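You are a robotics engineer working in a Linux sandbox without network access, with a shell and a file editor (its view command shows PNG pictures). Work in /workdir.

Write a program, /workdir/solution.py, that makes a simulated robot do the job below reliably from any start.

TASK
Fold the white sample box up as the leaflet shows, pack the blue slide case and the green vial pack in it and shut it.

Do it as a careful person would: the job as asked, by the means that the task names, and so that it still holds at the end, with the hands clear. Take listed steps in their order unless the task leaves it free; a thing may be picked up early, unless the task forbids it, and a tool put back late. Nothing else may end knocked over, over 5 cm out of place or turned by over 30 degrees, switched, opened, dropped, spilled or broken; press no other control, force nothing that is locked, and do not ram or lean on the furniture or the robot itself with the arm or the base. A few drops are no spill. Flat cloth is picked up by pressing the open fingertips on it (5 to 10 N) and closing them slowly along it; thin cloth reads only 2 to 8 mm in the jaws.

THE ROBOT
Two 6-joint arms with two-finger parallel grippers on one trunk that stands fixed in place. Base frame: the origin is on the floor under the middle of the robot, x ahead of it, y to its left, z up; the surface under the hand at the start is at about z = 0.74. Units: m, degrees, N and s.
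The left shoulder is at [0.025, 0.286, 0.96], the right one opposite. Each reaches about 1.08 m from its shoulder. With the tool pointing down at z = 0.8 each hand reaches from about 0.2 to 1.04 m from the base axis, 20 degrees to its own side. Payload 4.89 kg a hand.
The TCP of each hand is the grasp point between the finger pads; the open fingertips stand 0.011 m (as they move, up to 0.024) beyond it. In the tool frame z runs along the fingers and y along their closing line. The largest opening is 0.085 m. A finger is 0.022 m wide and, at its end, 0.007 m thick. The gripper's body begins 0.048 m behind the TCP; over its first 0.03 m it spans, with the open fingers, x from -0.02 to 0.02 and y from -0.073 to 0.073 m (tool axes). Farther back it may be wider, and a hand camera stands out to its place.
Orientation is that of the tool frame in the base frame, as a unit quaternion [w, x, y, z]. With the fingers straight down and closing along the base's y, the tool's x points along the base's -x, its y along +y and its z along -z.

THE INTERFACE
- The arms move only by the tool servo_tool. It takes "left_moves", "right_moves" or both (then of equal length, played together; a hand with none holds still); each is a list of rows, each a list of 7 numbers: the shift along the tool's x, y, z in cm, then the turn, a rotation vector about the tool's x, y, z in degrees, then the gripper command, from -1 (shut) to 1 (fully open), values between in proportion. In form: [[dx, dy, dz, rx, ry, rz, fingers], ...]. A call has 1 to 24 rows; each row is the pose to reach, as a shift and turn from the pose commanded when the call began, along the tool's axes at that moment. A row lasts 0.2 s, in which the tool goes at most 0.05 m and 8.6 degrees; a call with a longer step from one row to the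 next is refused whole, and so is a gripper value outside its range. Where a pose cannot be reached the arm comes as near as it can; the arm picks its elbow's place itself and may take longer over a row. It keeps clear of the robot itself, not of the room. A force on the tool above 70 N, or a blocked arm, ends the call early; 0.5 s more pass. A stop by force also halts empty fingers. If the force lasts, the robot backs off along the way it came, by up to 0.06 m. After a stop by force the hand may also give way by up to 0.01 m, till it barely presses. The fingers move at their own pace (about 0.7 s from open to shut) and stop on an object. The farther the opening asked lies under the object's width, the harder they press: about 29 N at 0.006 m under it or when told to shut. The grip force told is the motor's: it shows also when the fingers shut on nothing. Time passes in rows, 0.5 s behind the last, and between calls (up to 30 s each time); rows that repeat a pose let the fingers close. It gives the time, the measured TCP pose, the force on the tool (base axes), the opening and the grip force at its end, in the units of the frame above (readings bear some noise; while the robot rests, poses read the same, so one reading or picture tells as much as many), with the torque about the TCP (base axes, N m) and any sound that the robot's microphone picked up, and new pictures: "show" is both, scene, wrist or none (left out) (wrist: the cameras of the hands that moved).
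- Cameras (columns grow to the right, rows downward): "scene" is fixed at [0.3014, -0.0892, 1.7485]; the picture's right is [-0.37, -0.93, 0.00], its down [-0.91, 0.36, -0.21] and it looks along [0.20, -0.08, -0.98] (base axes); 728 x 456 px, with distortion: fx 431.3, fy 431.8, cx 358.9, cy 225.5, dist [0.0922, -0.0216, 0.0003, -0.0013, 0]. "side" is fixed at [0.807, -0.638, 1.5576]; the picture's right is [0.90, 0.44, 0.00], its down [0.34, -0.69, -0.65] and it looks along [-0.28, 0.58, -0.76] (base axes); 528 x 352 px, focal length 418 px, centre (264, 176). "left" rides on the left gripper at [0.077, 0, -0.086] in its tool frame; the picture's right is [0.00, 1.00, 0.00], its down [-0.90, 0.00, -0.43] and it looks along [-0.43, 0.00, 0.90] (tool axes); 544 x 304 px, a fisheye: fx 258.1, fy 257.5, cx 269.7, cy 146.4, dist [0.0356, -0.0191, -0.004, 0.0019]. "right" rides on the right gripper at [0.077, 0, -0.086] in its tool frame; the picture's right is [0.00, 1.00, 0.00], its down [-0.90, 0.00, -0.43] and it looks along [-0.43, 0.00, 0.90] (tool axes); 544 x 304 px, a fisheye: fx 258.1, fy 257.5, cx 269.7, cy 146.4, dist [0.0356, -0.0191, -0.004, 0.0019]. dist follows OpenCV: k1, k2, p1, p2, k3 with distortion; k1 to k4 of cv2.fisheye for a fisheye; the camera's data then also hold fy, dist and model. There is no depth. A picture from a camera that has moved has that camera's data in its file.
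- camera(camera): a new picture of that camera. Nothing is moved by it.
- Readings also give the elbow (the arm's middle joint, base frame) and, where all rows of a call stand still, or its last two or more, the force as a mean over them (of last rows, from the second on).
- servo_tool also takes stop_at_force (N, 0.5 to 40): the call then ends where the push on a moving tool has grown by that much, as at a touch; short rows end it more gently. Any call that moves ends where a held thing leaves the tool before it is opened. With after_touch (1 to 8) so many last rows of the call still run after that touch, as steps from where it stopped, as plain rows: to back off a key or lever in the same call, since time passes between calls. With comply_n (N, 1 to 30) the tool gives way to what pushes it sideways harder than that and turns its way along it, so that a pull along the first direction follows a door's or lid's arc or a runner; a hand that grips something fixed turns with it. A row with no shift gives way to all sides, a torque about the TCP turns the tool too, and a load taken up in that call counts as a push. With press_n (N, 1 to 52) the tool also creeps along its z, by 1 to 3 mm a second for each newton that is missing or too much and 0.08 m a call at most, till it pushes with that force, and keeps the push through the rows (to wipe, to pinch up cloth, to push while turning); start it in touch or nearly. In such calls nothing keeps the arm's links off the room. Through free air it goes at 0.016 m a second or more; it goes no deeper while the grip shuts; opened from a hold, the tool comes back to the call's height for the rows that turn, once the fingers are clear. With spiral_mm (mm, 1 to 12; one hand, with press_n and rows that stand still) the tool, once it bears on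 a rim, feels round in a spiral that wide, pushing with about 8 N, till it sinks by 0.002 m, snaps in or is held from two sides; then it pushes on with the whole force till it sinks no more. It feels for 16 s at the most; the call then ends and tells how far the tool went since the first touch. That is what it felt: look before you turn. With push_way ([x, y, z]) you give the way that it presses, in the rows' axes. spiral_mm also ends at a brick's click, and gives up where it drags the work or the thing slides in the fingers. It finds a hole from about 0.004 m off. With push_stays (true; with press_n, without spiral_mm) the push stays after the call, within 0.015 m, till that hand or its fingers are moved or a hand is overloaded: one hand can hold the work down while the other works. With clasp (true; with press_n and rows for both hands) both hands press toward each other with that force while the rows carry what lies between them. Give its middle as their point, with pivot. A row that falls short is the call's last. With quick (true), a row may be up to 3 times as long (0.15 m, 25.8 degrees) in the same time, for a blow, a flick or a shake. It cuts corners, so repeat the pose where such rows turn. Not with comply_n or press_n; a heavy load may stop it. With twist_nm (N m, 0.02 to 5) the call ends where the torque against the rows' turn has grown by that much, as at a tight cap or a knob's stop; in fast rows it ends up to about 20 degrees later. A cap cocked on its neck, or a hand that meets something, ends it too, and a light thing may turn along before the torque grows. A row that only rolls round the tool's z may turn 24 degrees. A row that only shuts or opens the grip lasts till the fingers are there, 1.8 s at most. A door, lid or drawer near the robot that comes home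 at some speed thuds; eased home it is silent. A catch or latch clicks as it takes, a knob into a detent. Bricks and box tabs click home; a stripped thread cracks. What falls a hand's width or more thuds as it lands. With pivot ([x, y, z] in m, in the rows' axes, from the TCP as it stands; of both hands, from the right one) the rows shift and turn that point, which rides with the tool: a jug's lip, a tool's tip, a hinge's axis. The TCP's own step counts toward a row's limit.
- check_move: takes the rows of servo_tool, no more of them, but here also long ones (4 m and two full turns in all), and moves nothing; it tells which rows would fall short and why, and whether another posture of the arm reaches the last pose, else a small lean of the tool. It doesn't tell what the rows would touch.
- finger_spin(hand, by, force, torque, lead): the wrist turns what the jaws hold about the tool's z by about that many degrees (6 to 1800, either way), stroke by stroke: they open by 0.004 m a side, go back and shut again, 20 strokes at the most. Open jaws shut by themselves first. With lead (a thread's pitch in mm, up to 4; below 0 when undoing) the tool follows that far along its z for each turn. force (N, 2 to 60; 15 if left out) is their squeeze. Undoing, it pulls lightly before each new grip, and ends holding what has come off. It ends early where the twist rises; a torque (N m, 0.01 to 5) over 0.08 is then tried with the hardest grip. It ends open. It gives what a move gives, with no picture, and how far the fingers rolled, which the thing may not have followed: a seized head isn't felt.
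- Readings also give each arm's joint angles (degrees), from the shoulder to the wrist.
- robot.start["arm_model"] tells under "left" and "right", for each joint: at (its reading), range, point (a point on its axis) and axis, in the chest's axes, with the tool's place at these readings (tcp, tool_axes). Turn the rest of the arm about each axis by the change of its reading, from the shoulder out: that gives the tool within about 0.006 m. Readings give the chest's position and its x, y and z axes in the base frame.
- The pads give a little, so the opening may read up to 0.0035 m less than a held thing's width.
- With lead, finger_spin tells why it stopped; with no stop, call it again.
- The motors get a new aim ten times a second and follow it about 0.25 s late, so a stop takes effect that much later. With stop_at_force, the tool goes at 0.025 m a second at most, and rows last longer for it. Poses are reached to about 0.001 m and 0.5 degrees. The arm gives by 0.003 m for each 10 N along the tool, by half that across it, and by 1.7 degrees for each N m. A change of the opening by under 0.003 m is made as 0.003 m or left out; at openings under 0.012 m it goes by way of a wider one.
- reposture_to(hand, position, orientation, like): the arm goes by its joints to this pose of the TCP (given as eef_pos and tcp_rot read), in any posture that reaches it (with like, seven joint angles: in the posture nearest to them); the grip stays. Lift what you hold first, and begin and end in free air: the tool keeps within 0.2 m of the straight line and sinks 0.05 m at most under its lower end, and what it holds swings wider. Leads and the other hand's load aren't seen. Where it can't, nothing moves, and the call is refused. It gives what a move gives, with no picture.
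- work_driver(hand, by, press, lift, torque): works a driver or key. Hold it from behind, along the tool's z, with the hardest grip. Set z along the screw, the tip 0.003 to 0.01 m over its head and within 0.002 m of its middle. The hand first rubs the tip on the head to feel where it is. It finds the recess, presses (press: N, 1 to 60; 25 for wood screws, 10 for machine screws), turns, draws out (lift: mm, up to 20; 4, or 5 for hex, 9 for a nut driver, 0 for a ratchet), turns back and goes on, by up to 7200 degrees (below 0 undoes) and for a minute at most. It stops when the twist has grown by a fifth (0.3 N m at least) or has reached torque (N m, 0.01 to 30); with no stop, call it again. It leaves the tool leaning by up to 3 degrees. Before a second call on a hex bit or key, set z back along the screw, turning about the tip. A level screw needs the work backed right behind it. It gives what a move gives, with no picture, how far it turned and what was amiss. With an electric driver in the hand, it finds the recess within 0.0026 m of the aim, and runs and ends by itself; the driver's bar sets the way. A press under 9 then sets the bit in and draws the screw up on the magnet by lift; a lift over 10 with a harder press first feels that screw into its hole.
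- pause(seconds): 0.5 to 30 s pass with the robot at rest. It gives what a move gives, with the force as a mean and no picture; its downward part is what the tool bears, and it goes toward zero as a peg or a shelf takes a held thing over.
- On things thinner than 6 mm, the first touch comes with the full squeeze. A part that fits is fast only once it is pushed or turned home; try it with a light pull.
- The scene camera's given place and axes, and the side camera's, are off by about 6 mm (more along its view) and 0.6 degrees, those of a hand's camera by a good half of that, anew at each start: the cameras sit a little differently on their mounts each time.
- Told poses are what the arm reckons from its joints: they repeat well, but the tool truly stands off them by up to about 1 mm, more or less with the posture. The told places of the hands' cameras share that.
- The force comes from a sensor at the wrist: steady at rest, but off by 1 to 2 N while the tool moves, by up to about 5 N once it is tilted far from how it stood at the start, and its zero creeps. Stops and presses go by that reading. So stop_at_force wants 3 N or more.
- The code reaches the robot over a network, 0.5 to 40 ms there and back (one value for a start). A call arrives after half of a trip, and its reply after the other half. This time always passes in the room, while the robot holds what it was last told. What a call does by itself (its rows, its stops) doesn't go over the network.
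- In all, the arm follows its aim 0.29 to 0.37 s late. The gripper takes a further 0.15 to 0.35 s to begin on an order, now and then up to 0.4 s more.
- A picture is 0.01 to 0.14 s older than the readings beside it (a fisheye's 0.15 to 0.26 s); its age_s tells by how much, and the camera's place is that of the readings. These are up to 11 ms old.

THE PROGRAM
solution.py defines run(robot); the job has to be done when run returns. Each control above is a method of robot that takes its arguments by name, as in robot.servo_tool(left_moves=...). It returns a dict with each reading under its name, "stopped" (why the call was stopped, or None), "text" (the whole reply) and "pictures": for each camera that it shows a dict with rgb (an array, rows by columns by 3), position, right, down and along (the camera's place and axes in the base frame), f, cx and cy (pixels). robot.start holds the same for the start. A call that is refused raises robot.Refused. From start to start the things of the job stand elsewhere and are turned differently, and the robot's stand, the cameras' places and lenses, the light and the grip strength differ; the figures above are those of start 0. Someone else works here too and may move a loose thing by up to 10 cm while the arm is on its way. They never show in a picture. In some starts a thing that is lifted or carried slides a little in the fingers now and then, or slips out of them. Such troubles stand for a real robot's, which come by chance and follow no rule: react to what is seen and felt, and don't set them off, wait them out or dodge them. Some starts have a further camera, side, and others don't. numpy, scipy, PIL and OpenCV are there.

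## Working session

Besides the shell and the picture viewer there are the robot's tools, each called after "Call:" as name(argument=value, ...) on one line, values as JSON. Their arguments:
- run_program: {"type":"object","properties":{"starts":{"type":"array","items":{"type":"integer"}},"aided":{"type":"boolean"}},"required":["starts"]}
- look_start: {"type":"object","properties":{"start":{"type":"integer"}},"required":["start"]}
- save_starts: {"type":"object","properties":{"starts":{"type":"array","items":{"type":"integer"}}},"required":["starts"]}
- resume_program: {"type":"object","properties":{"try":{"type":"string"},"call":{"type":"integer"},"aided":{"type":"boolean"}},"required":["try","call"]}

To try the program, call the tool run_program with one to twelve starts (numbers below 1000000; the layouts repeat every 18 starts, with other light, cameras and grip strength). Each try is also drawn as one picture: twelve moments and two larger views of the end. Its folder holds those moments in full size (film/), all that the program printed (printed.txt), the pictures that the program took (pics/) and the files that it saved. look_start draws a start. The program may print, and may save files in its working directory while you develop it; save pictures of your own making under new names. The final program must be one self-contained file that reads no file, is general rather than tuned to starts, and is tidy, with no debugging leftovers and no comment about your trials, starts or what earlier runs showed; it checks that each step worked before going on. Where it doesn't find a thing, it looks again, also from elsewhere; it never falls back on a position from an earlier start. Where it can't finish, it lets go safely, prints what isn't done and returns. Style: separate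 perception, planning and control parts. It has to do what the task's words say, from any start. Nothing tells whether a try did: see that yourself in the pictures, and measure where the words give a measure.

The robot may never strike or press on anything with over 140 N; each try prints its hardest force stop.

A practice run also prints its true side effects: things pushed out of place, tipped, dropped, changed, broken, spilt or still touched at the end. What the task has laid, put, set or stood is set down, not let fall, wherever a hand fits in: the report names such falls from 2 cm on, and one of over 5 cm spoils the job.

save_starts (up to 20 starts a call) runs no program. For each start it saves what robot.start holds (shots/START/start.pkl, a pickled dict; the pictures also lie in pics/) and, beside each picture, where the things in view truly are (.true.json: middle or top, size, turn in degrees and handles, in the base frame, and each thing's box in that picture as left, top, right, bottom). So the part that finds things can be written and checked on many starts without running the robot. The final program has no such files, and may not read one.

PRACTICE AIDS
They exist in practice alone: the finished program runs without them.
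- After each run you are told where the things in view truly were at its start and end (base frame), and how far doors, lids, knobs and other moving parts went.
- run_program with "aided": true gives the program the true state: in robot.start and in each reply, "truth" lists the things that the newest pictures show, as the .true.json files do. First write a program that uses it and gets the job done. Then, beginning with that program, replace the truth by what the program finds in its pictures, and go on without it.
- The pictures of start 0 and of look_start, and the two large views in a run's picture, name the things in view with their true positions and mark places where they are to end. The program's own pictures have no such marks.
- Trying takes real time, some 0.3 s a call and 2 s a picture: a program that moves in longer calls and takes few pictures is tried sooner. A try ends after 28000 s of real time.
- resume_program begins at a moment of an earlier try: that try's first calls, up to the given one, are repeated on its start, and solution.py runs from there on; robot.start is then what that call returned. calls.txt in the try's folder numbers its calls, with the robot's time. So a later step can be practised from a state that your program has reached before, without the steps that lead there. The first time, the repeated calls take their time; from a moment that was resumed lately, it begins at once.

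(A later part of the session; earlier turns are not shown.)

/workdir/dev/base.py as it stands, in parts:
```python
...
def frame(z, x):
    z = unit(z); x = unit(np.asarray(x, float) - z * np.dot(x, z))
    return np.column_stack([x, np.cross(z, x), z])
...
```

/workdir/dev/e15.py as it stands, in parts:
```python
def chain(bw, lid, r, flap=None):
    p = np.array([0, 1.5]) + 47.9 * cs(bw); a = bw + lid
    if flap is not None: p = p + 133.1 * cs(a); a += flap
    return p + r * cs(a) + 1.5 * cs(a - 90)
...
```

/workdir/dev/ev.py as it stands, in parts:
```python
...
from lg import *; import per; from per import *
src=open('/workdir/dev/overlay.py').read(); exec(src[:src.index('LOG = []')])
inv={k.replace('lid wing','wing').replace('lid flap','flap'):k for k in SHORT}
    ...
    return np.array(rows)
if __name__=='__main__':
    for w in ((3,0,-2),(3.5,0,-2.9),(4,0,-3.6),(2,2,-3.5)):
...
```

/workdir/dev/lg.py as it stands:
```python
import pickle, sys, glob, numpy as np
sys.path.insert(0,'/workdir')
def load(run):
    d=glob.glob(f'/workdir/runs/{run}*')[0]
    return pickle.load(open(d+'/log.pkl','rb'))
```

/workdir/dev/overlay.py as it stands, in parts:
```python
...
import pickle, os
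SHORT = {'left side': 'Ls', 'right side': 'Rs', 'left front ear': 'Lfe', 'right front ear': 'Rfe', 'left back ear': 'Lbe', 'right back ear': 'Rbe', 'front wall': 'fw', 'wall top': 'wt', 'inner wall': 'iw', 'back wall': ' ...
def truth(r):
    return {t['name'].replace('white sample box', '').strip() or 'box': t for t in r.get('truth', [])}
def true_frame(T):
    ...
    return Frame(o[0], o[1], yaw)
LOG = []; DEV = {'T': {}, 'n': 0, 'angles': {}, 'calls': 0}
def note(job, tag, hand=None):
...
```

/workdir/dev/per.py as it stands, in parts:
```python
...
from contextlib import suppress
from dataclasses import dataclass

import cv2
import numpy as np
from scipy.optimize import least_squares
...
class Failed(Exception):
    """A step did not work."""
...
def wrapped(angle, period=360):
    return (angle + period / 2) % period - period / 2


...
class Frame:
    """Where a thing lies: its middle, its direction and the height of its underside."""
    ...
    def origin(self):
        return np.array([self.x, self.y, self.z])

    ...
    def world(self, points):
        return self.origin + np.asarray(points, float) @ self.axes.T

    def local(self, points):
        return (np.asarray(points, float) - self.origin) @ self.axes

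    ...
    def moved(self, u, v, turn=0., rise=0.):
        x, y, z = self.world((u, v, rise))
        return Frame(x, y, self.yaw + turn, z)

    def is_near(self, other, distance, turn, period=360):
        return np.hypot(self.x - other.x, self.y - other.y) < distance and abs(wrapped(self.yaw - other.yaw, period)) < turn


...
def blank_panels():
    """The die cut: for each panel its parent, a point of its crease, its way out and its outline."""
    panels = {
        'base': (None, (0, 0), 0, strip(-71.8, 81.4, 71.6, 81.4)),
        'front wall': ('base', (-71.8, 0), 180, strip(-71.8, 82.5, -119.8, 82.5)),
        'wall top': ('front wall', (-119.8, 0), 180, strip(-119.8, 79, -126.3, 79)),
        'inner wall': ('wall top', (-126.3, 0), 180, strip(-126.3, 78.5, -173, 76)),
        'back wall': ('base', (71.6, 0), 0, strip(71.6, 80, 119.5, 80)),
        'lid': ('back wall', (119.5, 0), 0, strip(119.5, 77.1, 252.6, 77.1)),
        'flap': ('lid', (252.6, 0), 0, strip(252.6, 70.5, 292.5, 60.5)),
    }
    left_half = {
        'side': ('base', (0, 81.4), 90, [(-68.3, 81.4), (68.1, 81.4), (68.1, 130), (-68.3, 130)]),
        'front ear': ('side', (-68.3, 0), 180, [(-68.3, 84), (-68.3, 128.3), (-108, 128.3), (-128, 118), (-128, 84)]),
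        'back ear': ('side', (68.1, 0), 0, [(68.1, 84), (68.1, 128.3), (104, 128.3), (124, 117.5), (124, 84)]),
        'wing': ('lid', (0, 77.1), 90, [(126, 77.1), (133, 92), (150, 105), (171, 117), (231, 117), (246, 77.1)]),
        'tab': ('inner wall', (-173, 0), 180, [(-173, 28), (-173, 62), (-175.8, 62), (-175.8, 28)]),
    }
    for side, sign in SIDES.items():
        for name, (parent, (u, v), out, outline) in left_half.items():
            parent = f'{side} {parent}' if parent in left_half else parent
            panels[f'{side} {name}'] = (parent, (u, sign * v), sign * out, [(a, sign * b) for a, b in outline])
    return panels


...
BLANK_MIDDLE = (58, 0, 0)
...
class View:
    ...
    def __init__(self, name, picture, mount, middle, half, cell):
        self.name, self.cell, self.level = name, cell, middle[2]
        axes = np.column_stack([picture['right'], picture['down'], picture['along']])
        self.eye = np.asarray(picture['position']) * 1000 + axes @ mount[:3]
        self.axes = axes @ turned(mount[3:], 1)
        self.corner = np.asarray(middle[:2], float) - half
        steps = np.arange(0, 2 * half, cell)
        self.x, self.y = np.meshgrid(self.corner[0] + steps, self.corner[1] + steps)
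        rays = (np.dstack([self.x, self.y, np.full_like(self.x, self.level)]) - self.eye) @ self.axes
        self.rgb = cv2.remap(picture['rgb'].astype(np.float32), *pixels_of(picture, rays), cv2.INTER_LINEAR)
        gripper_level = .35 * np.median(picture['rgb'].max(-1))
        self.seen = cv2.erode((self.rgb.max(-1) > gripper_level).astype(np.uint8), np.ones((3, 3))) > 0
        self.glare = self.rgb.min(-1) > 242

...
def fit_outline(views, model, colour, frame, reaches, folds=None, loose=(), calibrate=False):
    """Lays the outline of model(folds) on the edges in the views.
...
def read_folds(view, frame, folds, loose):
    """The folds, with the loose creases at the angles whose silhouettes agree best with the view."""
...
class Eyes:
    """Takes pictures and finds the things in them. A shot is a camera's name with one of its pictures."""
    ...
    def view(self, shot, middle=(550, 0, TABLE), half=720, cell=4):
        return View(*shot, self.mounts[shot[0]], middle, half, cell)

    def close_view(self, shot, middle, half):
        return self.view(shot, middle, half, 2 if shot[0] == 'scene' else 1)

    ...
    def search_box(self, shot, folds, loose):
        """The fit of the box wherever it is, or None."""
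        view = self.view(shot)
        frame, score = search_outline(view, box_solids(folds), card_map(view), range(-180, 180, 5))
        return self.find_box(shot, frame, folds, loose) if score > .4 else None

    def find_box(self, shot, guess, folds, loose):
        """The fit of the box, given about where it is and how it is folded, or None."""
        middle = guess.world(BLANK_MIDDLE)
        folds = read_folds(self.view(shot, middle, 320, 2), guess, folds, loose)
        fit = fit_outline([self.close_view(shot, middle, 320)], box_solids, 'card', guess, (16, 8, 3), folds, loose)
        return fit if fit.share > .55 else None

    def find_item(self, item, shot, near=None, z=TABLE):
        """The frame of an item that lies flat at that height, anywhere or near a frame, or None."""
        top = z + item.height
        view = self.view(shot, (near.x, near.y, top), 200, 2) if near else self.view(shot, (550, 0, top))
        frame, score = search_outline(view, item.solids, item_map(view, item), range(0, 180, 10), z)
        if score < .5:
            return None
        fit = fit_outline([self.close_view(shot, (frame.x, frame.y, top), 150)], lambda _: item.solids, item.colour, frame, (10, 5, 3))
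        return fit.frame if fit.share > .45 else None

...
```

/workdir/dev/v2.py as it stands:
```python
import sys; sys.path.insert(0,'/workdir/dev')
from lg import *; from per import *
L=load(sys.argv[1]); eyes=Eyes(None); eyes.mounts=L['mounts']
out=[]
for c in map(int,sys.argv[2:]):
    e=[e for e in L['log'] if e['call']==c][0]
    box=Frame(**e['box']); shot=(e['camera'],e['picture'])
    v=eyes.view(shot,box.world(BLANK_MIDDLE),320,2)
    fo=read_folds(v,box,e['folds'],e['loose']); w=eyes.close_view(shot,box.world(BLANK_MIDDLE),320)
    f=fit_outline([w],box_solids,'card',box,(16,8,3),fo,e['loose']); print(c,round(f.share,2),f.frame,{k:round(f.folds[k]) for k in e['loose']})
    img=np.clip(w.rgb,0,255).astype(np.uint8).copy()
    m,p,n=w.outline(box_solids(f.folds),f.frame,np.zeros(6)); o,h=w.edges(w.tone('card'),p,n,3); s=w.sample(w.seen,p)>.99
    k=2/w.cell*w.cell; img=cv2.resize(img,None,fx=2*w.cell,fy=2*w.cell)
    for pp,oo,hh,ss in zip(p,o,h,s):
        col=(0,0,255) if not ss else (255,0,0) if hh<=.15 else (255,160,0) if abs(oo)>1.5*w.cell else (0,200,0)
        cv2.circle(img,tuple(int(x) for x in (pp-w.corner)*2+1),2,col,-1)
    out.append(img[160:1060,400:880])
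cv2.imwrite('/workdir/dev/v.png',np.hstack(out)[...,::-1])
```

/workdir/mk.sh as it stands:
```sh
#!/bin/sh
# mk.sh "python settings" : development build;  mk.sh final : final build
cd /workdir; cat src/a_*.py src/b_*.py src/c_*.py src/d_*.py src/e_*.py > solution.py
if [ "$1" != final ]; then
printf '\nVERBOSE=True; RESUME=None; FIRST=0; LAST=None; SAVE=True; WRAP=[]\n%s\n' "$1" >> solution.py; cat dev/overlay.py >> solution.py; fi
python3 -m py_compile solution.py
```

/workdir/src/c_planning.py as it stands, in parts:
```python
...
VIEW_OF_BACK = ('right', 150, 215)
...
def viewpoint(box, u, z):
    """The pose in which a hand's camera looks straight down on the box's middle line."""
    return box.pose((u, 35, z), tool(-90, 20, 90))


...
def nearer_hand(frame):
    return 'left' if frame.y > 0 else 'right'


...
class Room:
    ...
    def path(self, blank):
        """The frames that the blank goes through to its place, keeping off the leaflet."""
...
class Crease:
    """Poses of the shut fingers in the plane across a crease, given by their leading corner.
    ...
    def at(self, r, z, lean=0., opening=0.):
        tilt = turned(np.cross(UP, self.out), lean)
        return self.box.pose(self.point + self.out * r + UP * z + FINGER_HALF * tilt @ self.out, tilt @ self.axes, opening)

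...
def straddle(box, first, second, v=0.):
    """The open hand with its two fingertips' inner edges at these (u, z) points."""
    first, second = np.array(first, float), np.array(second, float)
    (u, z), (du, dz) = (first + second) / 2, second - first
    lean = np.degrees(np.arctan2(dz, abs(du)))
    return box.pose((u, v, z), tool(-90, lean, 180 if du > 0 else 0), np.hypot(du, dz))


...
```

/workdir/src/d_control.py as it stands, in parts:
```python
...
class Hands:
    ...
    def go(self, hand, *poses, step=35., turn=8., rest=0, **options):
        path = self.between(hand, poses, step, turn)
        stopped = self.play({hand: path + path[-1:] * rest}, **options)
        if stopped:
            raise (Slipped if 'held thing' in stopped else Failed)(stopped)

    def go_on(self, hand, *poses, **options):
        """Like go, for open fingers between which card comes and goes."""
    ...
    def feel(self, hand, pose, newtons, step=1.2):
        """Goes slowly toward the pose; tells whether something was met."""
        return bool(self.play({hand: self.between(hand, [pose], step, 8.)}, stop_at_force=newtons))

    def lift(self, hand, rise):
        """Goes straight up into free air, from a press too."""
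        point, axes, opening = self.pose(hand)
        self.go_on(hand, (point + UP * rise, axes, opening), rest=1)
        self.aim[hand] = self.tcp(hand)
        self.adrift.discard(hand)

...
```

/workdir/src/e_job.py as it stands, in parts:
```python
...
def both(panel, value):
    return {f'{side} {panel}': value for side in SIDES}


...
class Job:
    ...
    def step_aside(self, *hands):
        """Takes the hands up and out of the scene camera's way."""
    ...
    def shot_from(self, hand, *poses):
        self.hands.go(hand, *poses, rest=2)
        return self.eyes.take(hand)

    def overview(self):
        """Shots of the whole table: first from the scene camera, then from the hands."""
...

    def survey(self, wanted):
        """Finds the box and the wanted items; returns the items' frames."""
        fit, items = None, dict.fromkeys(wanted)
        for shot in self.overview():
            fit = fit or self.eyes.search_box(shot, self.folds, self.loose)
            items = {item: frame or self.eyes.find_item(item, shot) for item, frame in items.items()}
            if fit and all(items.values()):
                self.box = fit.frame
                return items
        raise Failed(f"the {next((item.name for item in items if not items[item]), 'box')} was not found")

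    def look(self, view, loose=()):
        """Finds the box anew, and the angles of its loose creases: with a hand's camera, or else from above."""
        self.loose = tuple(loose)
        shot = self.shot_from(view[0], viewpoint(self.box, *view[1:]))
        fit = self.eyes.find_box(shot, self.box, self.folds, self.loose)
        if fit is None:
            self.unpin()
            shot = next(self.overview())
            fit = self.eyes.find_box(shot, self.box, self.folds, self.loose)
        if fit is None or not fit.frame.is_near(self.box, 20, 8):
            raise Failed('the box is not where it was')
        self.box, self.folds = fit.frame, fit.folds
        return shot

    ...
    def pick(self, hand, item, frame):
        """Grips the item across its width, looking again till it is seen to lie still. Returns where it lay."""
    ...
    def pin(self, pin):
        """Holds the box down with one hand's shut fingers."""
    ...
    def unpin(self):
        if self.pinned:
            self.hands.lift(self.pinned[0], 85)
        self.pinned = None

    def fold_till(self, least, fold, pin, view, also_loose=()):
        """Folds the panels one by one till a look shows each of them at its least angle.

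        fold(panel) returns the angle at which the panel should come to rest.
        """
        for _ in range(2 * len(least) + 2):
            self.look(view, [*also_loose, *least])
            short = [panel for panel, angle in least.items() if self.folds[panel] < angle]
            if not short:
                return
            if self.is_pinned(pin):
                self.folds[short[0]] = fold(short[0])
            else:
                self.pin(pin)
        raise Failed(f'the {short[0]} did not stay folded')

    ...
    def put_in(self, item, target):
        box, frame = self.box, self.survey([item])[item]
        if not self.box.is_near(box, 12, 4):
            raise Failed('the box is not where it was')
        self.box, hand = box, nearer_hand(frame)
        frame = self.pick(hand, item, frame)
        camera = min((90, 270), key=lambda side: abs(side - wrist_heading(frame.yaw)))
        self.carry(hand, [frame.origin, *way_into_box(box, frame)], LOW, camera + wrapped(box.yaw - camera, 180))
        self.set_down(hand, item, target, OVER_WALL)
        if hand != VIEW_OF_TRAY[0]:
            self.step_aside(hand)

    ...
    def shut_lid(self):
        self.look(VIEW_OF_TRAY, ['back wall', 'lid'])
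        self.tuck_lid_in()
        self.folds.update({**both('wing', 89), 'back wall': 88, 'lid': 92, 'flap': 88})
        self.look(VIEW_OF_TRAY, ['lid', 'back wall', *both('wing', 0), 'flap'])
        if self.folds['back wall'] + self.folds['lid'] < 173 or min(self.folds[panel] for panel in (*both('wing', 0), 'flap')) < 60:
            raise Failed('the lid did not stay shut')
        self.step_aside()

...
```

View /workdir/dev/v.png

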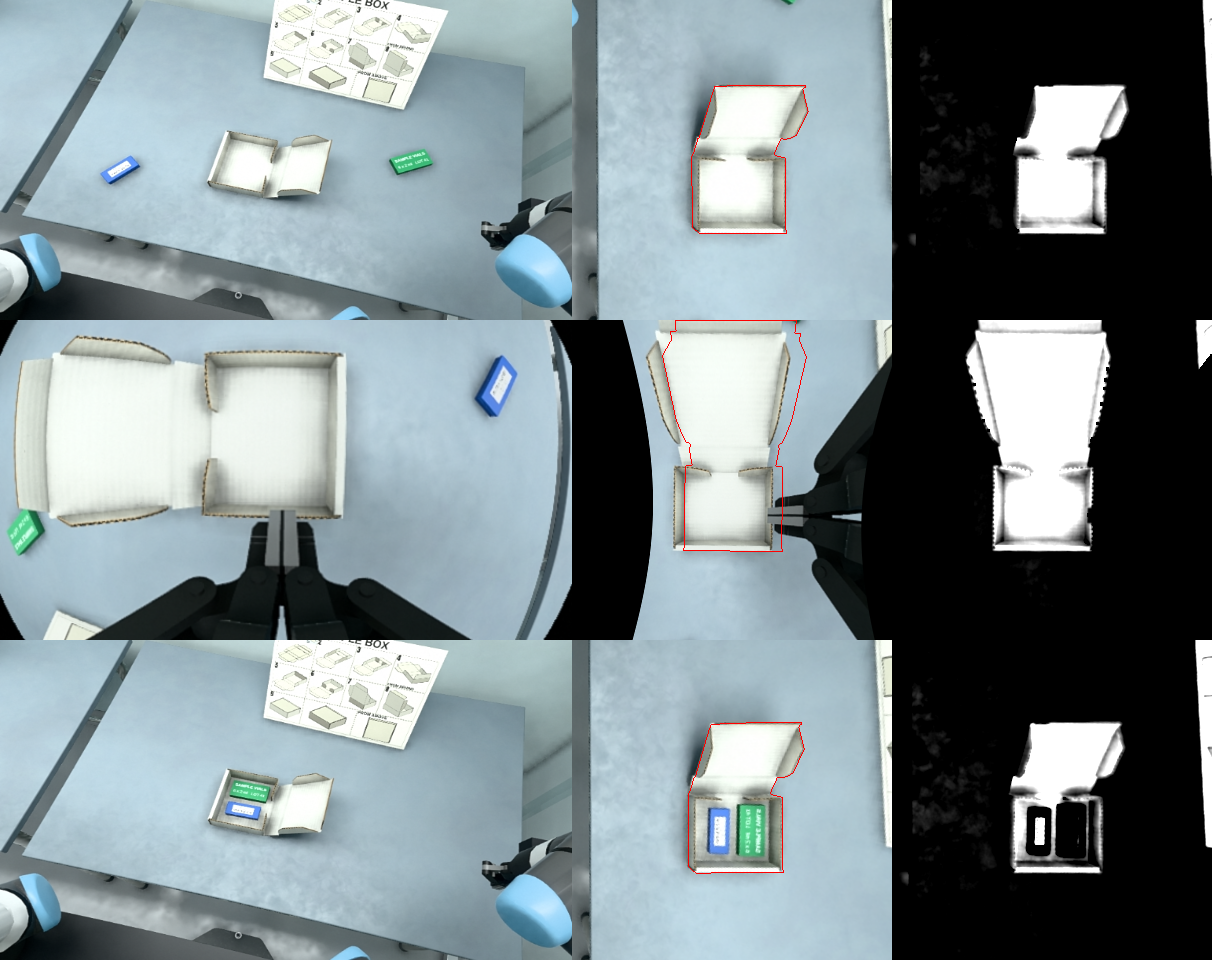

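```bash
cd /workdir; python3 - <<'E'
p='src/b_perception.py'; s=open(p).read()
old=s[s.index("        middle = guess.world(BLANK_MIDDLE)\n        folds = read_folds"):s.index("    def find_item")]
new='''        middle, fits = guess.world(BLANK_MIDDLE), []
        coarse, fine = self.view(shot, middle, 320, 2), self.close_view(shot, middle, 320)
        for start in (guess.moved(u, v) for u, v in ((0, 0), (0, -14), (0, 14), (-14, 0), (14, 0))):
            fits.append(fit_outline([fine], box_solids, 'card', start, (16, 8, 3), read_folds(coarse, start, folds, loose), loose))
            if fits[-1].share > .8:
                break
        return max((fit for fit in fits if fit.share > .55), key=lambda fit: fit.share, default=None)

'''
s=s.replace(old,new); open(p,'w').write(s)
E
cat src/a_*.py src/b_*.py > dev/per.py
cat > dev/ev2.py <<'E'
import sys,time; sys.path.insert(0,'/workdir/dev')
from lg import *; import per; from per import *
src=open('/workdir/dev/overlay.py').read(); exec(src[:src.index('LOG = []')])
inv={k.replace('lid wing','wing').replace('lid flap','flap'):k for k in SHORT}
def one(run,noise=0,cams=('left','right','scene'),steps=range(1,10)):
    rng=np.random.default_rng(1); L=load(run); eyes=Eyes(None); eyes.mounts=L['mounts']; t=None; out=[]
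    for e in L['log']:
        if not e['box'] or not e['truth'] or e['step'] not in steps: continue
        T=truth(e)
        if 'box' not in T: continue
        if len([k for k in ('left side','right side','back wall','front wall') if k in T])>=2: t=true_frame(T)
        elif t is None or e['camera']!='scene': continue
        if e['camera'] not in cams or (e['step']==8 and e['camera']!='scene' and np.linalg.norm(np.array(e['picture']['position'][:2])*1000-t.origin[:2])>60): continue
        shot=(e['camera'],e['picture']); t0=time.time()
        g=t.moved(*rng.uniform(-noise,noise,2),rng.uniform(-noise,noise)/6) if noise else Frame(**e['box'])
        f=eyes.search_box(shot,e['folds'],e['loose']) if e['camera']=='scene' else eyes.find_box(shot,g,e['folds'],e['loose'])
        s=f"{run} c{e['call']} s{e['step']} {e['camera']} "
        if f is None: out.append(s+'NONE'); continue
        ang=[f.folds[k]-T[inv[k]]['now'] for k in e['loose'] if inv[k] in T]; d=t.local(f.frame.origin)[:2]
        out.append(s+f"share {f.share:.2f} err {np.round(d,1)} {wrapped(f.frame.yaw-t.yaw):.1f} ang {max(ang,key=abs,default=0):.0f} {time.time()-t0:.1f}s"+(' <<<<' if abs(d).max()>3 else ''))
    return out
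if __name__=='__main__':
    from multiprocessing import Pool
    with Pool(4) as p:
        for o in p.starmap(one,[(r,float(sys.argv[1])) for r in sys.argv[2:]]): print('\n'.join(o))
E
nproc; OMP_NUM_THREADS=1 python3 dev/ev2.py 18 047_start5 047_start16
```

```text
2
047_start5 c73 s1 left share 1.00 err [-1.2  0.7] -0.1 ang -1 2.0s
047_start5 c78 s1 left share 0.83 err [-1.  -0.6] 0.1 ang 54 3.9s
047_start5 c95 s1 left share 0.85 err [-0.9  0.5] -0.1 ang 50 0.6s
047_start5 c111 s1 left share 0.89 err [-0.7  0.6] -0.1 ang 2 1.6s
047_start5 c113 s2 left share 0.91 err [-0.9  1.2] -0.1 ang 3 1.1s
047_start5 c119 s2 left share 0.85 err [-1.   0.6] -0.2 ang 3 3.1s
047_start5 c125 s2 left share 0.89 err [-1.1  0.7] -0.1 ang -59 1.2s
047_start5 c127 s3 left share 0.88 err [-0.6  0.8] -0.2 ang 3 1.0s
047_start5 c147 s3 left share 0.84 err [-1.   0.9] -0.2 ang 2 3.4s
047_start5 c150 s4 left share 0.84 err [-2.3  0.8] 0.0 ang 3 2.9s
047_start5 c180 s4 left share 0.88 err [-0.7  0.9] -0.1 ang 2 2.9s
047_start5 c182 s5 right share 0.83 err [-0.2 -0.1] -0.0 ang 6 0.9s
047_start5 c187 s5 right share 0.86 err [-0.1 -0.4] -0.2 ang 1 0.9s
047_start5 c193 s5 right share 0.82 err [-0.5  0. ] -0.0 ang 1 1.0s
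047_start5 c199 s5 right share 0.78 err [-0.2 -0.4] -0.1 ang -83 3.4s
047_start5 c201 s6 right share 0.77 err [-0.  -0.3] -0.1 ang 5 4.0s
047_start5 c207 s6 right share 0.75 err [ 0.1 -0.8] -0.2 ang 10 4.7s
047_start5 c222 s6 right share 0.80 err [-0.1 -0.3] -0.2 ang 2 4.3s
047_start5 c239 s6 right share 0.72 err [ 0.  -0.2] -0.2 ang 1 5.1s
047_start5 c256 s6 right share 0.60 err [ 7.6 -0. ] -0.1 ang 17 5.4s <<<<
047_start5 c258 s7 right share 0.55 err [-2.2  0.2] -0.5 ang -0 2.7s
047_start5 c264 s7 right share 0.70 err [-1.4 -0.4] -0.1 ang -1 2.9s
047_start5 c275 s7 right share 0.75 err [-0.9  0.1] 0.1 ang 1 2.6s
047_start5 c278 s8 left share 0.71 err [-0.7  0.9] -0.2 ang 2 2.4s
047_start5 c280 s8 scene share 0.82 err [-2.1  3. ] -1.1 ang 0 1.3s
047_start5 c287 s8 scene share 0.82 err [-2.1  3. ] -1.1 ang 0 1.3s
047_start5 c302 s8 scene share 0.82 err [-1.9  2.9] -0.9 ang 0 1.4s
047_start5 c304 s8 left share 0.67 err [-0.4  0.9] -0.1 ang 2 2.8s
047_start5 c306 s8 scene share 0.81 err [-2.  3.] -1.0 ang 0 1.4s
047_start5 c308 s8 scene share 0.82 err [-2.  3.] -1.0 ang 0 1.7s
047_start5 c323 s8 left share 0.67 err [-1.1  1.1] -0.6 ang -1 3.3s
047_start5 c325 s8 scene share 0.81 err [-2.1  3.1] -1.1 ang 0 1.7s <<<<
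047_start5 c327 s8 left share 0.67 err [-0.9  1. ] -0.3 ang -1 3.8s
047_start5 c329 s8 scene share 0.81 err [-2.   2.9] -1.0 ang 0 1.3s
047_start5 c331 s8 scene share 0.81 err [-2.   3.1] -1.0 ang 0 2.8s <<<<
047_start5 c347 s8 left share 0.66 err [-0.4  1.2] -0.0 ang 2 3.6s
047_start5 c349 s8 scene share 0.75 err [-2.1  4.1] -1.0 ang 0 3.9s <<<<
047_start5 c351 s9 left share 0.68 err [-1.   1.1] -0.2 ang 8 4.5s
047_start5 c375 s9 left share 0.87 err [-1.1 -0.6] -0.2 ang -31 1.7s
047_start16 c39 s1 left share 0.99 err [0.1 0.1] -0.1 ang -2 2.2s
047_start16 c44 s1 left share 0.86 err [ 0.3 -1.3] -0.0 ang 54 4.0s
047_start16 c60 s1 left share 0.93 err [0.2 0.1] -0.3 ang 1 0.8s
047_start16 c76 s1 left share 0.92 err [ 0.4 -0.1] -0.4 ang 2 2.0s
047_start16 c78 s2 left share 0.96 err [-0.4  0.5] -0.5 ang 2 1.4s
047_start16 c84 s2 left share 0.91 err [0.2 0.4] -0.3 ang 2 3.2s
047_start16 c90 s2 left share 0.91 err [-0.2  0.1] -0.3 ang 4 1.7s
047_start16 c92 s3 left share 0.89 err [-1.4 -0.4] -0.2 ang -3 1.0s
047_start16 c112 s3 left share 0.93 err [-0.   0.5] -0.2 ang 3 4.3s
047_start16 c115 s4 left share 0.85 err [-0.3 -0.5] -0.2 ang 2 1.6s
047_start16 c145 s4 left share 0.81 err [-2.  -0.5] -0.2 ang 4 1.4s
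047_start16 c147 s5 right share 0.77 err [-2.8  0.4] -0.1 ang -1 4.5s
047_start16 c152 s5 right share 0.82 err [0.5 0.7] -0.1 ang 0 1.0s
047_start16 c158 s5 right share 0.81 err [0.4 0.8] -0.1 ang 1 0.7s
047_start16 c164 s5 right share 0.85 err [ 0.4 -0.1] 0.0 ang 1 0.7s
047_start16 c166 s6 right share 0.73 err [-0.1  0.7] 0.1 ang 5 4.6s
047_start16 c172 s6 right share 0.73 err [0.3 1.3] -0.2 ang 4 4.9s
047_start16 c188 s6 right share 0.78 err [0.3 0.6] -0.1 ang 3 5.1s
047_start16 c204 s6 right share 0.80 err [-0.1  1.8] -0.2 ang 24 4.9s
047_start16 c221 s6 right share 0.62 err [7.8 1.3] 0.2 ang 17 5.0s <<<<
047_start16 c223 s7 right NONE
047_start16 c226 s7 scene share 0.74 err [-4.3 -0.6] 0.0 ang 0 2.9s <<<<
047_start16 c231 s7 right share 0.74 err [-3.1  1.7] -0.6 ang 1 2.5s <<<<
047_start16 c242 s7 right share 0.74 err [-3.3  0.6] 0.2 ang 1 2.5s <<<<
047_start16 c245 s8 left share 0.79 err [-1.9 -0.4] -0.4 ang -1 2.5s
047_start16 c247 s8 scene share 0.83 err [-3.8  1.3] -0.6 ang 0 1.0s <<<<
047_start16 c262 s8 left share 0.73 err [-1.9 -0.8] -0.2 ang -1 3.0s
047_start16 c264 s8 left share 0.77 err [-2.  -0.4] -0.3 ang -1 2.9s
047_start16 c266 s8 scene share 0.81 err [-3.7  1.4] -0.4 ang 0 0.9s <<<<
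047_start16 c282 s8 left share 0.73 err [-1.8 -0.8] -0.1 ang -2 4.0s
047_start16 c284 s9 left share 0.71 err [-2.  -0.7] -0.1 ang 4 5.0s
047_start16 c308 s9 left share 0.84 err [-1.7 -1. ] -0.5 ang -4 6.6s
047_start16 c315 s9 scene share 0.84 err [-3.8  2.1] -0.1 ang 0 1.9s <<<<
047_start16 c317 s9 left share 0.86 err [-1.5 -0.6] -0.5 ang -5 1.4s
047_start16 c341 s9 left share 0.86 err [-1.9 -0.7] -0.5 ang -20 5.0s
```

```bash
cd /workdir; python3 dev/v2.py 047_start16 221 223 231; grep -E "^  |==" runs/047_start16/trace.txt | sed -n '/== 5/,/== 8/p'
```

```text
221 0.67 Frame(x=np.float64(439.41471708974234), y=np.float64(21.876855323442605), yaw=np.float64(-88.28488206195955), z=740.0) {'left wing': 90, 'right wing': 88, 'flap': 44}
223 0.55 Frame(x=np.float64(439.26684721574327), y=np.float64(19.93318886842468), yaw=np.float64(-88.63696951517528), z=740.0) {'back wall': -1}
231 0.74 Frame(x=np.float64(438.78324229368536), y=np.float64(22.538406982896596), yaw=np.float64(-88.87491258404138), z=740.0) {'back wall': 1}
== 5 fold the back ears in
  box right share 0.75 err [-3.3, 0.4],-0.1 at 438,23,-90 Lbe 0/-0.3 Rbe -1/-0.2
  box right share 0.80 err [0.5, 0.7],-0.1 at 438,19,-90 Lbe -0/-0.3 Rbe -0/-0.2
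  box right share 0.81 err [0.4, 0.7],-0.1 at 438,19,-90 Lbe 95/93.8 Rbe -1/-0.2
  box right share 0.85 err [0.4, -0.1],0.0 at 438,19,-90 Lbe 95/93.8 Rbe 95/94.3
== 6 crease the lid's wings and flap
  box right share 0.73 err [0.5, 0.7],-0.1 at 439,19,-90 Lw 3/ Rw 0/ flap 4/-0.0
  box right share 0.75 err [0.4, 1.4],-0.3 at 439,19,-90 Lw 5/0.4 Rw 0/0.4 flap 2/-0.0
  box right share 0.80 err [0.5, 1.0],-0.2 at 440,19,-90 Lw 90/90.8 Rw 0/0.4 flap 1/0.0
  box right share 0.80 err [0.3, 1.4],-0.2 at 441,18,-88 Lw 90/90.7 Rw 88/86.5 flap 1/0.3
  box right share 0.67 err [-3.0, 0.3],-0.1 at 439,22,-88 Lw 90/90.7 Rw 88/86.5 flap 44/49.2
== 7 raise the back wall and the lid
  box right None
  box scene share 0.73  at 439,23,-88 bw -1/
  box right share 0.74 err [-3.1, 1.7],-0.6 at 439,23,-89 bw 1/0.0
  box right share 0.74 err [-3.3, 0.6],0.2 at 438,23,-88 bw 44/42.9
== 8 pack the slide case and the vial pack
```

View /workdir/dev/v.png

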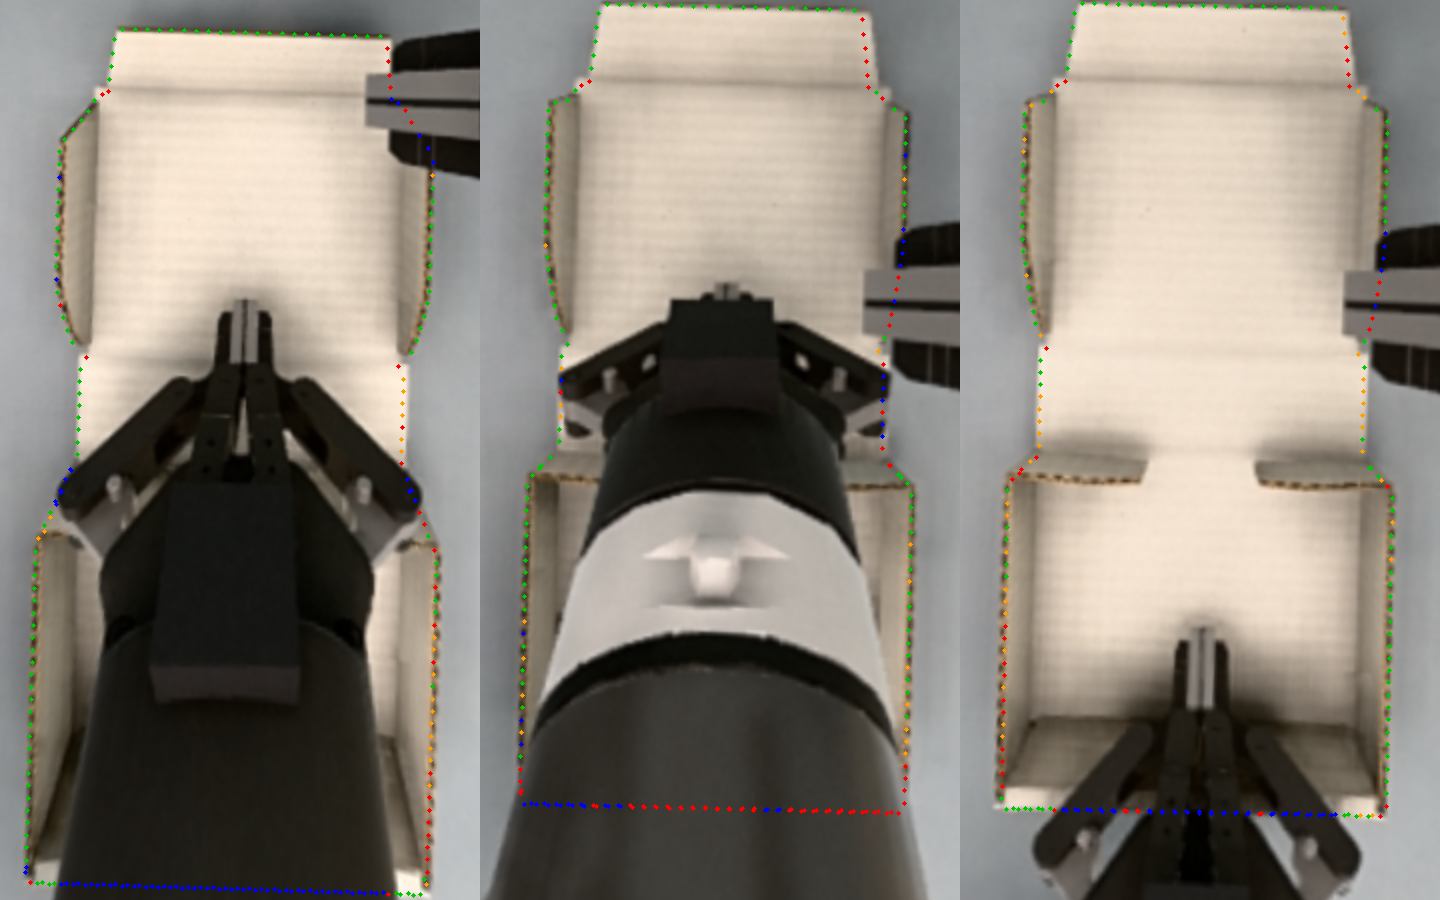

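```bash
cd /workdir; python3 - <<'E'
p='src/b_perception.py'; s=open(p).read()
old=s[s.index("        middle, fits = guess.world(BLANK_MIDDLE), []"):s.index("    def find_item")]
new='''        middle = guess.world(BLANK_MIDDLE)
        coarse, fine = self.view(shot, middle, 320, 2), self.close_view(shot, middle, 320)

        def fit_from(start):
            return fit_outline([fine], box_solids, 'card', start, (16, 8, 3), read_folds(coarse, start, folds, loose), loose)

        fit = fit_from(guess)
        for u, v in ((0, -14), (0, 14), (-14, 0), (14, 0)):
            if fit.share < .72 and (other := fit_from(guess.moved(u, v))).share > fit.share + .08:
                fit = other
        if fit.share > .55 and not fit.frame.is_near(guess, 6, 2):
            fit = fit_from(fit.frame)
        return fit if fit.share > .55 else None

'''
s=s.replace(old,new); open(p,'w').write(s)
p='src/e_job.py'; s=open(p).read()
s=s.replace('''        """
        for _ in range(2 * len(least) + 2):
''','''        """
        if self.pinned not in (None, pin):
            self.pin(pin)
        for _ in range(2 * len(least) + 2):
''')
s=s.replace('''        box, frame = self.box, self.survey([item])[item]
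        if not self.box.is_near(box, 12, 4):
            raise Failed('the box is not where it was')
        self.box, hand = box, nearer_hand(frame)
        frame = self.pick(hand, item, frame)
''','''        box, frame = self.box, self.search(item.name, partial(self.eyes.find_item, item))
        hand = nearer_hand(frame)
        frame = self.pick(hand, item, frame)
''')
old=s[s.index("    def survey(self, wanted):"):s.index("    def look(self, view")]
new='''    def search(self, name, find, shots=()):
        """What find(shot) first gives, in the shots at hand or in new ones."""
        for shot in chain(shots, self.overview()):
            if found := find(shot):
                return found
        raise Failed(f'the {name} was not found')

    def survey(self, wanted):
        """Finds the box and the wanted items; returns the items' frames."""
        shots = [next(self.overview())]
        self.box = self.search('box', partial(self.eyes.search_box, folds=self.folds, loose=self.loose), shots).frame
        return {item: self.search(item.name, partial(self.eyes.find_item, item), shots) for item in wanted}

'''
s=s.replace(old,new); open(p,'w').write(s)
p='src/a_geometry.py'; s=open(p).read()
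s=s.replace("from dataclasses import dataclass\n","from dataclasses import dataclass\nfrom functools import partial\nfrom itertools import chain\n"); open(p,'w').write(s)
E
cat src/a_*.py src/b_*.py > dev/per.py; python3 --version
OMP_NUM_THREADS=1 python3 dev/ev2.py 18 047_start5 047_start16 | awk '/NONE|<<<</ || ($(NF-1)+0>12) || ($(NF-1)+0<-12)'
cat > /tmp/exp.txt <<'E'
ATTEMPTS=1; FIRST=9; RESUME='047_start16'
def EXP(job):
    hands, box = job.hands, job.box; front = Crease(box, (-73.3, 0), 180, 0, 180)
    job.folds.update({**both('wing', 89), 'back wall': 88, 'lid': 92, 'flap': 88})
    def looks():
        job.step_aside('left')
        for u, z in ((250, 150), (200, 130), (150, 215)):
            job.loose = ('lid', *both('wing', 0), 'flap')
            job.eyes.find_box(job.shot_from('right', viewpoint(box, u, z)), box, job.folds, job.loose)
        job.step_aside('right')
    hands.go_on('right', straddle(box, (95, 35), (30, 85)), straddle(box, (150, 80), (85, 130)))
    hands.lift('left', 60)
    looks()
    hands.go('left', front.at(-45, 120), front.at(-45, 85)); hands.feel('left', front.at(-45, 57), 12, 3.); hands.lift('left', 60)
    looks()
    hands.go('left', front.at(-45, 120), front.at(-45, 75)); hands.feel('left', front.at(-45, 50.5), 12, 3.); hands.lift('left', 60)
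    looks()
E
./mk.sh "$(cat /tmp/exp.txt)"
```

```text
Python 3.13.15
047_start5 c325 s8 scene share 0.81 err [-2.1  3.1] -1.1 ang 0 1.3s <<<<
047_start5 c349 s8 scene share 0.75 err [-2.1  4.1] -1.0 ang 0 1.9s <<<<
047_start16 c147 s5 right share 0.75 err [-3.3  0.4] -0.1 ang -1 3.3s <<<<
047_start16 c223 s7 right NONE
047_start16 c226 s7 scene share 0.74 err [-4.3 -0.6] 0.0 ang 0 1.3s <<<<
047_start16 c231 s7 right share 0.73 err [-3.1  1.7] -0.6 ang 1 3.1s <<<<
047_start16 c242 s7 right share 0.75 err [-3.3  0.5] 0.2 ang 1 2.9s <<<<
047_start16 c247 s8 scene share 0.83 err [-3.8  1.3] -0.6 ang 0 1.3s <<<<
047_start16 c266 s8 scene share 0.81 err [-3.7  1.4] -0.4 ang 0 0.8s <<<<
047_start16 c315 s9 scene share 0.84 err [-3.8  2.1] -0.1 ang 0 2.4s <<<<
047_start16 c341 s9 left share 0.89 err [-1.7 -0.8] -0.3 ang -27 2.6s
```

Call:
resume_program(try="047_start16", call=300, aided=true)

```text
start 16: the program ran to its end; ended at 697 s after 33 calls; force stops 0; side effects: none; picture: runs/048_start16/film.png
truly, at the start (base frame, m): white sample box middle [0.435, 0.02, 0.741], turned -179.0 degrees; blue slide case middle [0.359, 0.304, 0.749], turned -116.0 degrees; white sample box inside top [0.435, 0.018, 0.743], turned -179.0 degrees; green vial pack middle [0.33, -0.343, 0.749], turned -102.0 degrees; white sample box left lid wing middle [0.534, -0.167, 0.741], turned to 0.0 degrees (shut 90.0, open 0.0); white sample box lid flap middle [0.44, -0.252, 0.741], turned to 0.0 degrees (shut 90.0, open 0.0); white sample box lid middle [0.438, -0.166, 0.741], turned to 0.0 degrees (shut 90.0, open 0.0); box leaflet middle [0.799, 0.065, 0.873], turned -76.0 degrees; white sample box left front ear middle [0.538, 0.119, 0.741], turned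 to -0.0 degrees (shut 90.0, open 0.0); white sample box left back ear middle [0.542, -0.073, 0.741], turned to 0.0 degrees (shut 90.0, open 0.0); white sample box back wall middle [0.437, -0.076, 0.741], turned to -0.0 degrees (shut 90.0, open 0.0); white sample box inner wall middle [0.431, 0.17, 0.741], turned to 0.0 degrees (shut 90.0, open 0.0); white sample box right lid wing middle [0.343, -0.171, 0.741], turned to 0.0 degrees (shut 90.0, open 0.0); white sample box wall top middle [0.432, 0.143, 0.741], turned to -0.0 degrees (shut 90.0, open 0.0); white sample box front wall middle [0.433, 0.116, 0.741], turned to -0.0 degrees (shut 90.0, open 0.0); white sample box left side middle [0.54, 0.022, 0.741], turned to -0.0 degrees (shut 90.0, open 0.0)
truly, at the end (base frame, m): white sample box middle [0.434, 0.023, 0.741], turned -178.0 degrees; blue slide case middle [0.396, 0.02, 0.752], turned -87.0 degrees; white sample box inside top [0.434, 0.021, 0.743], turned -178.0 degrees; green vial pack middle [0.458, 0.022, 0.752], turned -88.0 degrees
truly, parts that move: white sample box left lid wing turns from 90 (shut) to 0 (open) degrees: 0 at the start, 0 to 155.5 on the way, 89.8 at the end; white sample box lid flap turns from 90 (shut) to 0 (open) degrees: 0 at the start, 0 to 102.8 on the way, 86.3 at the end; white sample box lid turns from 90 (shut) to 0 (open) degrees: 0 at the start, -0.2 to 93.3 on the way, 93.3 at the end; white sample box left front ear turns from 90 (shut) to 0 (open) degrees: -0 at the start, -0.3 to 153.3 on the way, 89.6 at the end; white sample box left back ear turns from 90 (shut) to 0 (open) degrees: 0 at the start, -0.3 to 161.7 on the way, 89.4 at the end; white sample box back wall turns from 90 (shut) to 0 (open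) degrees: -0 at the start, -0.7 to 90.7 on the way, 87.4 at the end; white sample box inner wall turns from 90 (shut) to 0 (open) degrees: 0 at the start, 0 to 109.1 on the way, 85.8 at the end; white sample box right lid wing turns from 90 (shut) to 0 (open) degrees: 0 at the start, 0 to 148 on the way, 87.8 at the end
696s c33 == 9  box[0, 0],-0
696s c33 DONE  box[0, 0],-0
```

```bash
cd /workdir; grep -E "^  " runs/048_start16/trace.txt; python3 - <<'E'
import sys; sys.path.insert(0,'dev')
from lg import *
print([e['call'] for e in load('048')['log']])
E
```

```text
  box right share 0.62 err [0.5, 1.4],-0.2 at 435,22,-88 lid 81/82.7 Lw 73/90.6 Rw 89/87.6 flap 89/92.3
  box right share 0.68 err [0.7, 1.5],-0.2 at 435,22,-88 lid 81/82.7 Lw 89/90.6 Rw 89/87.6 flap 89/92.3
  box right share 0.78 err [-0.4, 0.7],-0.3 at 434,23,-88 lid 82/82.7 Lw 89/90.6 Rw 89/87.6 flap 66/92.3
  box right None
  box right share 0.71 err [-1.3, 1.1],-0.2 at 435,24,-88 lid 88/89.9 Lw 89/89.9 Rw 89/87.7 flap 42/89.1
  box right share 0.88 err [-1.3, 0.5],-0.1 at 434,24,-88 lid 92/89.9 Lw 89/89.9 Rw 89/87.7 flap 88/89.1
  box right share 0.58 err [-1.3, 1.8],-0.2 at 435,24,-88 lid 92/93.3 Lw 89/89.8 Rw 89/87.8 flap 88/86.3
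  box right share 0.71 err [-1.3, 1.2],-0.2 at 435,24,-88 lid 92/93.3 Lw 89/89.8 Rw 89/87.8 flap 88/86.3
  box right share 0.91 err [-0.5, 1.1],-0.2 at 435,23,-88 lid 92/93.3 Lw 89/89.8 Rw 89/87.8 flap 88/86.3
[6, 8, 10, 17, 19, 21, 28, 30, 32]
```

```bash
cd /workdir; cat > /tmp/t.py <<'E'
import sys; sys.path.insert(0,'/workdir/dev')
from lg import *; from per import *
shut={'left wing':89,'right wing':89,'back wall':88,'lid':92,'flap':88}
for run,cs in (('048',(10,21,32)),('047_start16',(242,)),('047_start5',(275,))):
    L=load(run); eyes=Eyes(None); eyes.mounts=L['mounts']
    for c in cs:
        e=[e for e in L['log'] if e['call']==c][0]
        for loose in (['lid','back wall','left wing','right wing'],['lid','back wall','flap','left wing','right wing']):
            f=eyes.find_box((e['camera'],e['picture']),Frame(**e['box']),{**e['folds'],**shut},loose)
            print(run,c,f and (round(f.share,2),np.round(Frame(**e['box']).local(f.frame.origin),1),{k:round(f.folds[k]) for k in loose}))
E
python3 /tmp/t.py
```

```text
048 10 (np.float64(0.72), array([-4.6,  0.8,  0. ]), {'lid': 87, 'back wall': 81, 'left wing': 89, 'right wing': 89})
048 10 (np.float64(0.72), array([-4.6,  0.8,  0. ]), {'lid': 87, 'back wall': 81, 'flap': 89, 'left wing': 89, 'right wing': 89})
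048 21 (np.float64(0.84), array([-2.1,  1. ,  0. ]), {'lid': 87, 'back wall': 84, 'left wing': 88, 'right wing': 89})
048 21 (np.float64(0.84), array([-2.1,  1. ,  0. ]), {'lid': 87, 'back wall': 84, 'flap': 88, 'left wing': 88, 'right wing': 89})
048 32 (np.float64(0.91), array([-0.5,  1.1,  0. ]), {'lid': 92, 'back wall': 90, 'left wing': 89, 'right wing': 89})
048 32 (np.float64(0.91), array([-0.5,  1.1,  0. ]), {'lid': 92, 'back wall': 90, 'flap': 88, 'left wing': 89, 'right wing': 89})
047_start16 242 (np.float64(0.59), array([-0.3, -0.1,  0. ]), {'lid': 20, 'back wall': 12, 'left wing': 90, 'right wing': 57})
047_start16 242 (np.float64(0.59), array([-0.3, -0.1,  0. ]), {'lid': 20, 'back wall': 12, 'flap': 88, 'left wing': 90, 'right wing': 57})
047_start5 275 (np.float64(0.69), array([0.6, 1.4, 0. ]), {'lid': 27, 'back wall': 10, 'left wing': 90, 'right wing': 59})
047_start5 275 (np.float64(0.69), array([0.6, 1.3, 0. ]), {'lid': 50, 'back wall': 12, 'flap': -4, 'left wing': 89, 'right wing': 89})
```

```bash
cd /workdir; python3 - <<'E'
p='src/e_job.py'; s=open(p).read()
old=s[s.index("    def look(self, view"):s.index("        if fit is None or not fit.frame.is_near(self.box, 20, 8)")]
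new='''    def look(self, view, loose=(), expected=()):
        """Finds the box anew, and the angles of its loose creases: with a hand's camera, or else from above."""
        self.loose, folds = tuple(loose), {**self.folds, **dict(expected)}
        shot = self.shot_from(view[0], viewpoint(self.box, *view[1:]))
        fit = self.eyes.find_box(shot, self.box, folds, self.loose)
        if fit is None:
            self.unpin()
            shot = next(self.overview())
            fit = self.eyes.find_box(shot, self.box, folds, self.loose)
'''
s=s.replace(old,new)
old=s[s.index("        self.folds.update({**both('wing', 89), 'back wall': 88"):s.index("            raise Failed('the lid did not stay shut')")]
new='''        least = {'lid': 87, **both('wing', 60)}
        self.look(VIEW_OF_BACK, least, {**both('wing', 89), 'back wall': 88, 'lid': 92, 'flap': 88})
        if any(self.folds[panel] < angle for panel, angle in least.items()):
'''
s=s.replace(old,new).replace("        hands.lift('left', 60)\n        self.step_aside('right')","        hands.lift('left', 60)\n        self.step_aside('left')")
open(p,'w').write(s)
E
./mk.sh "ATTEMPTS=3"
```

```text
(no output)
```

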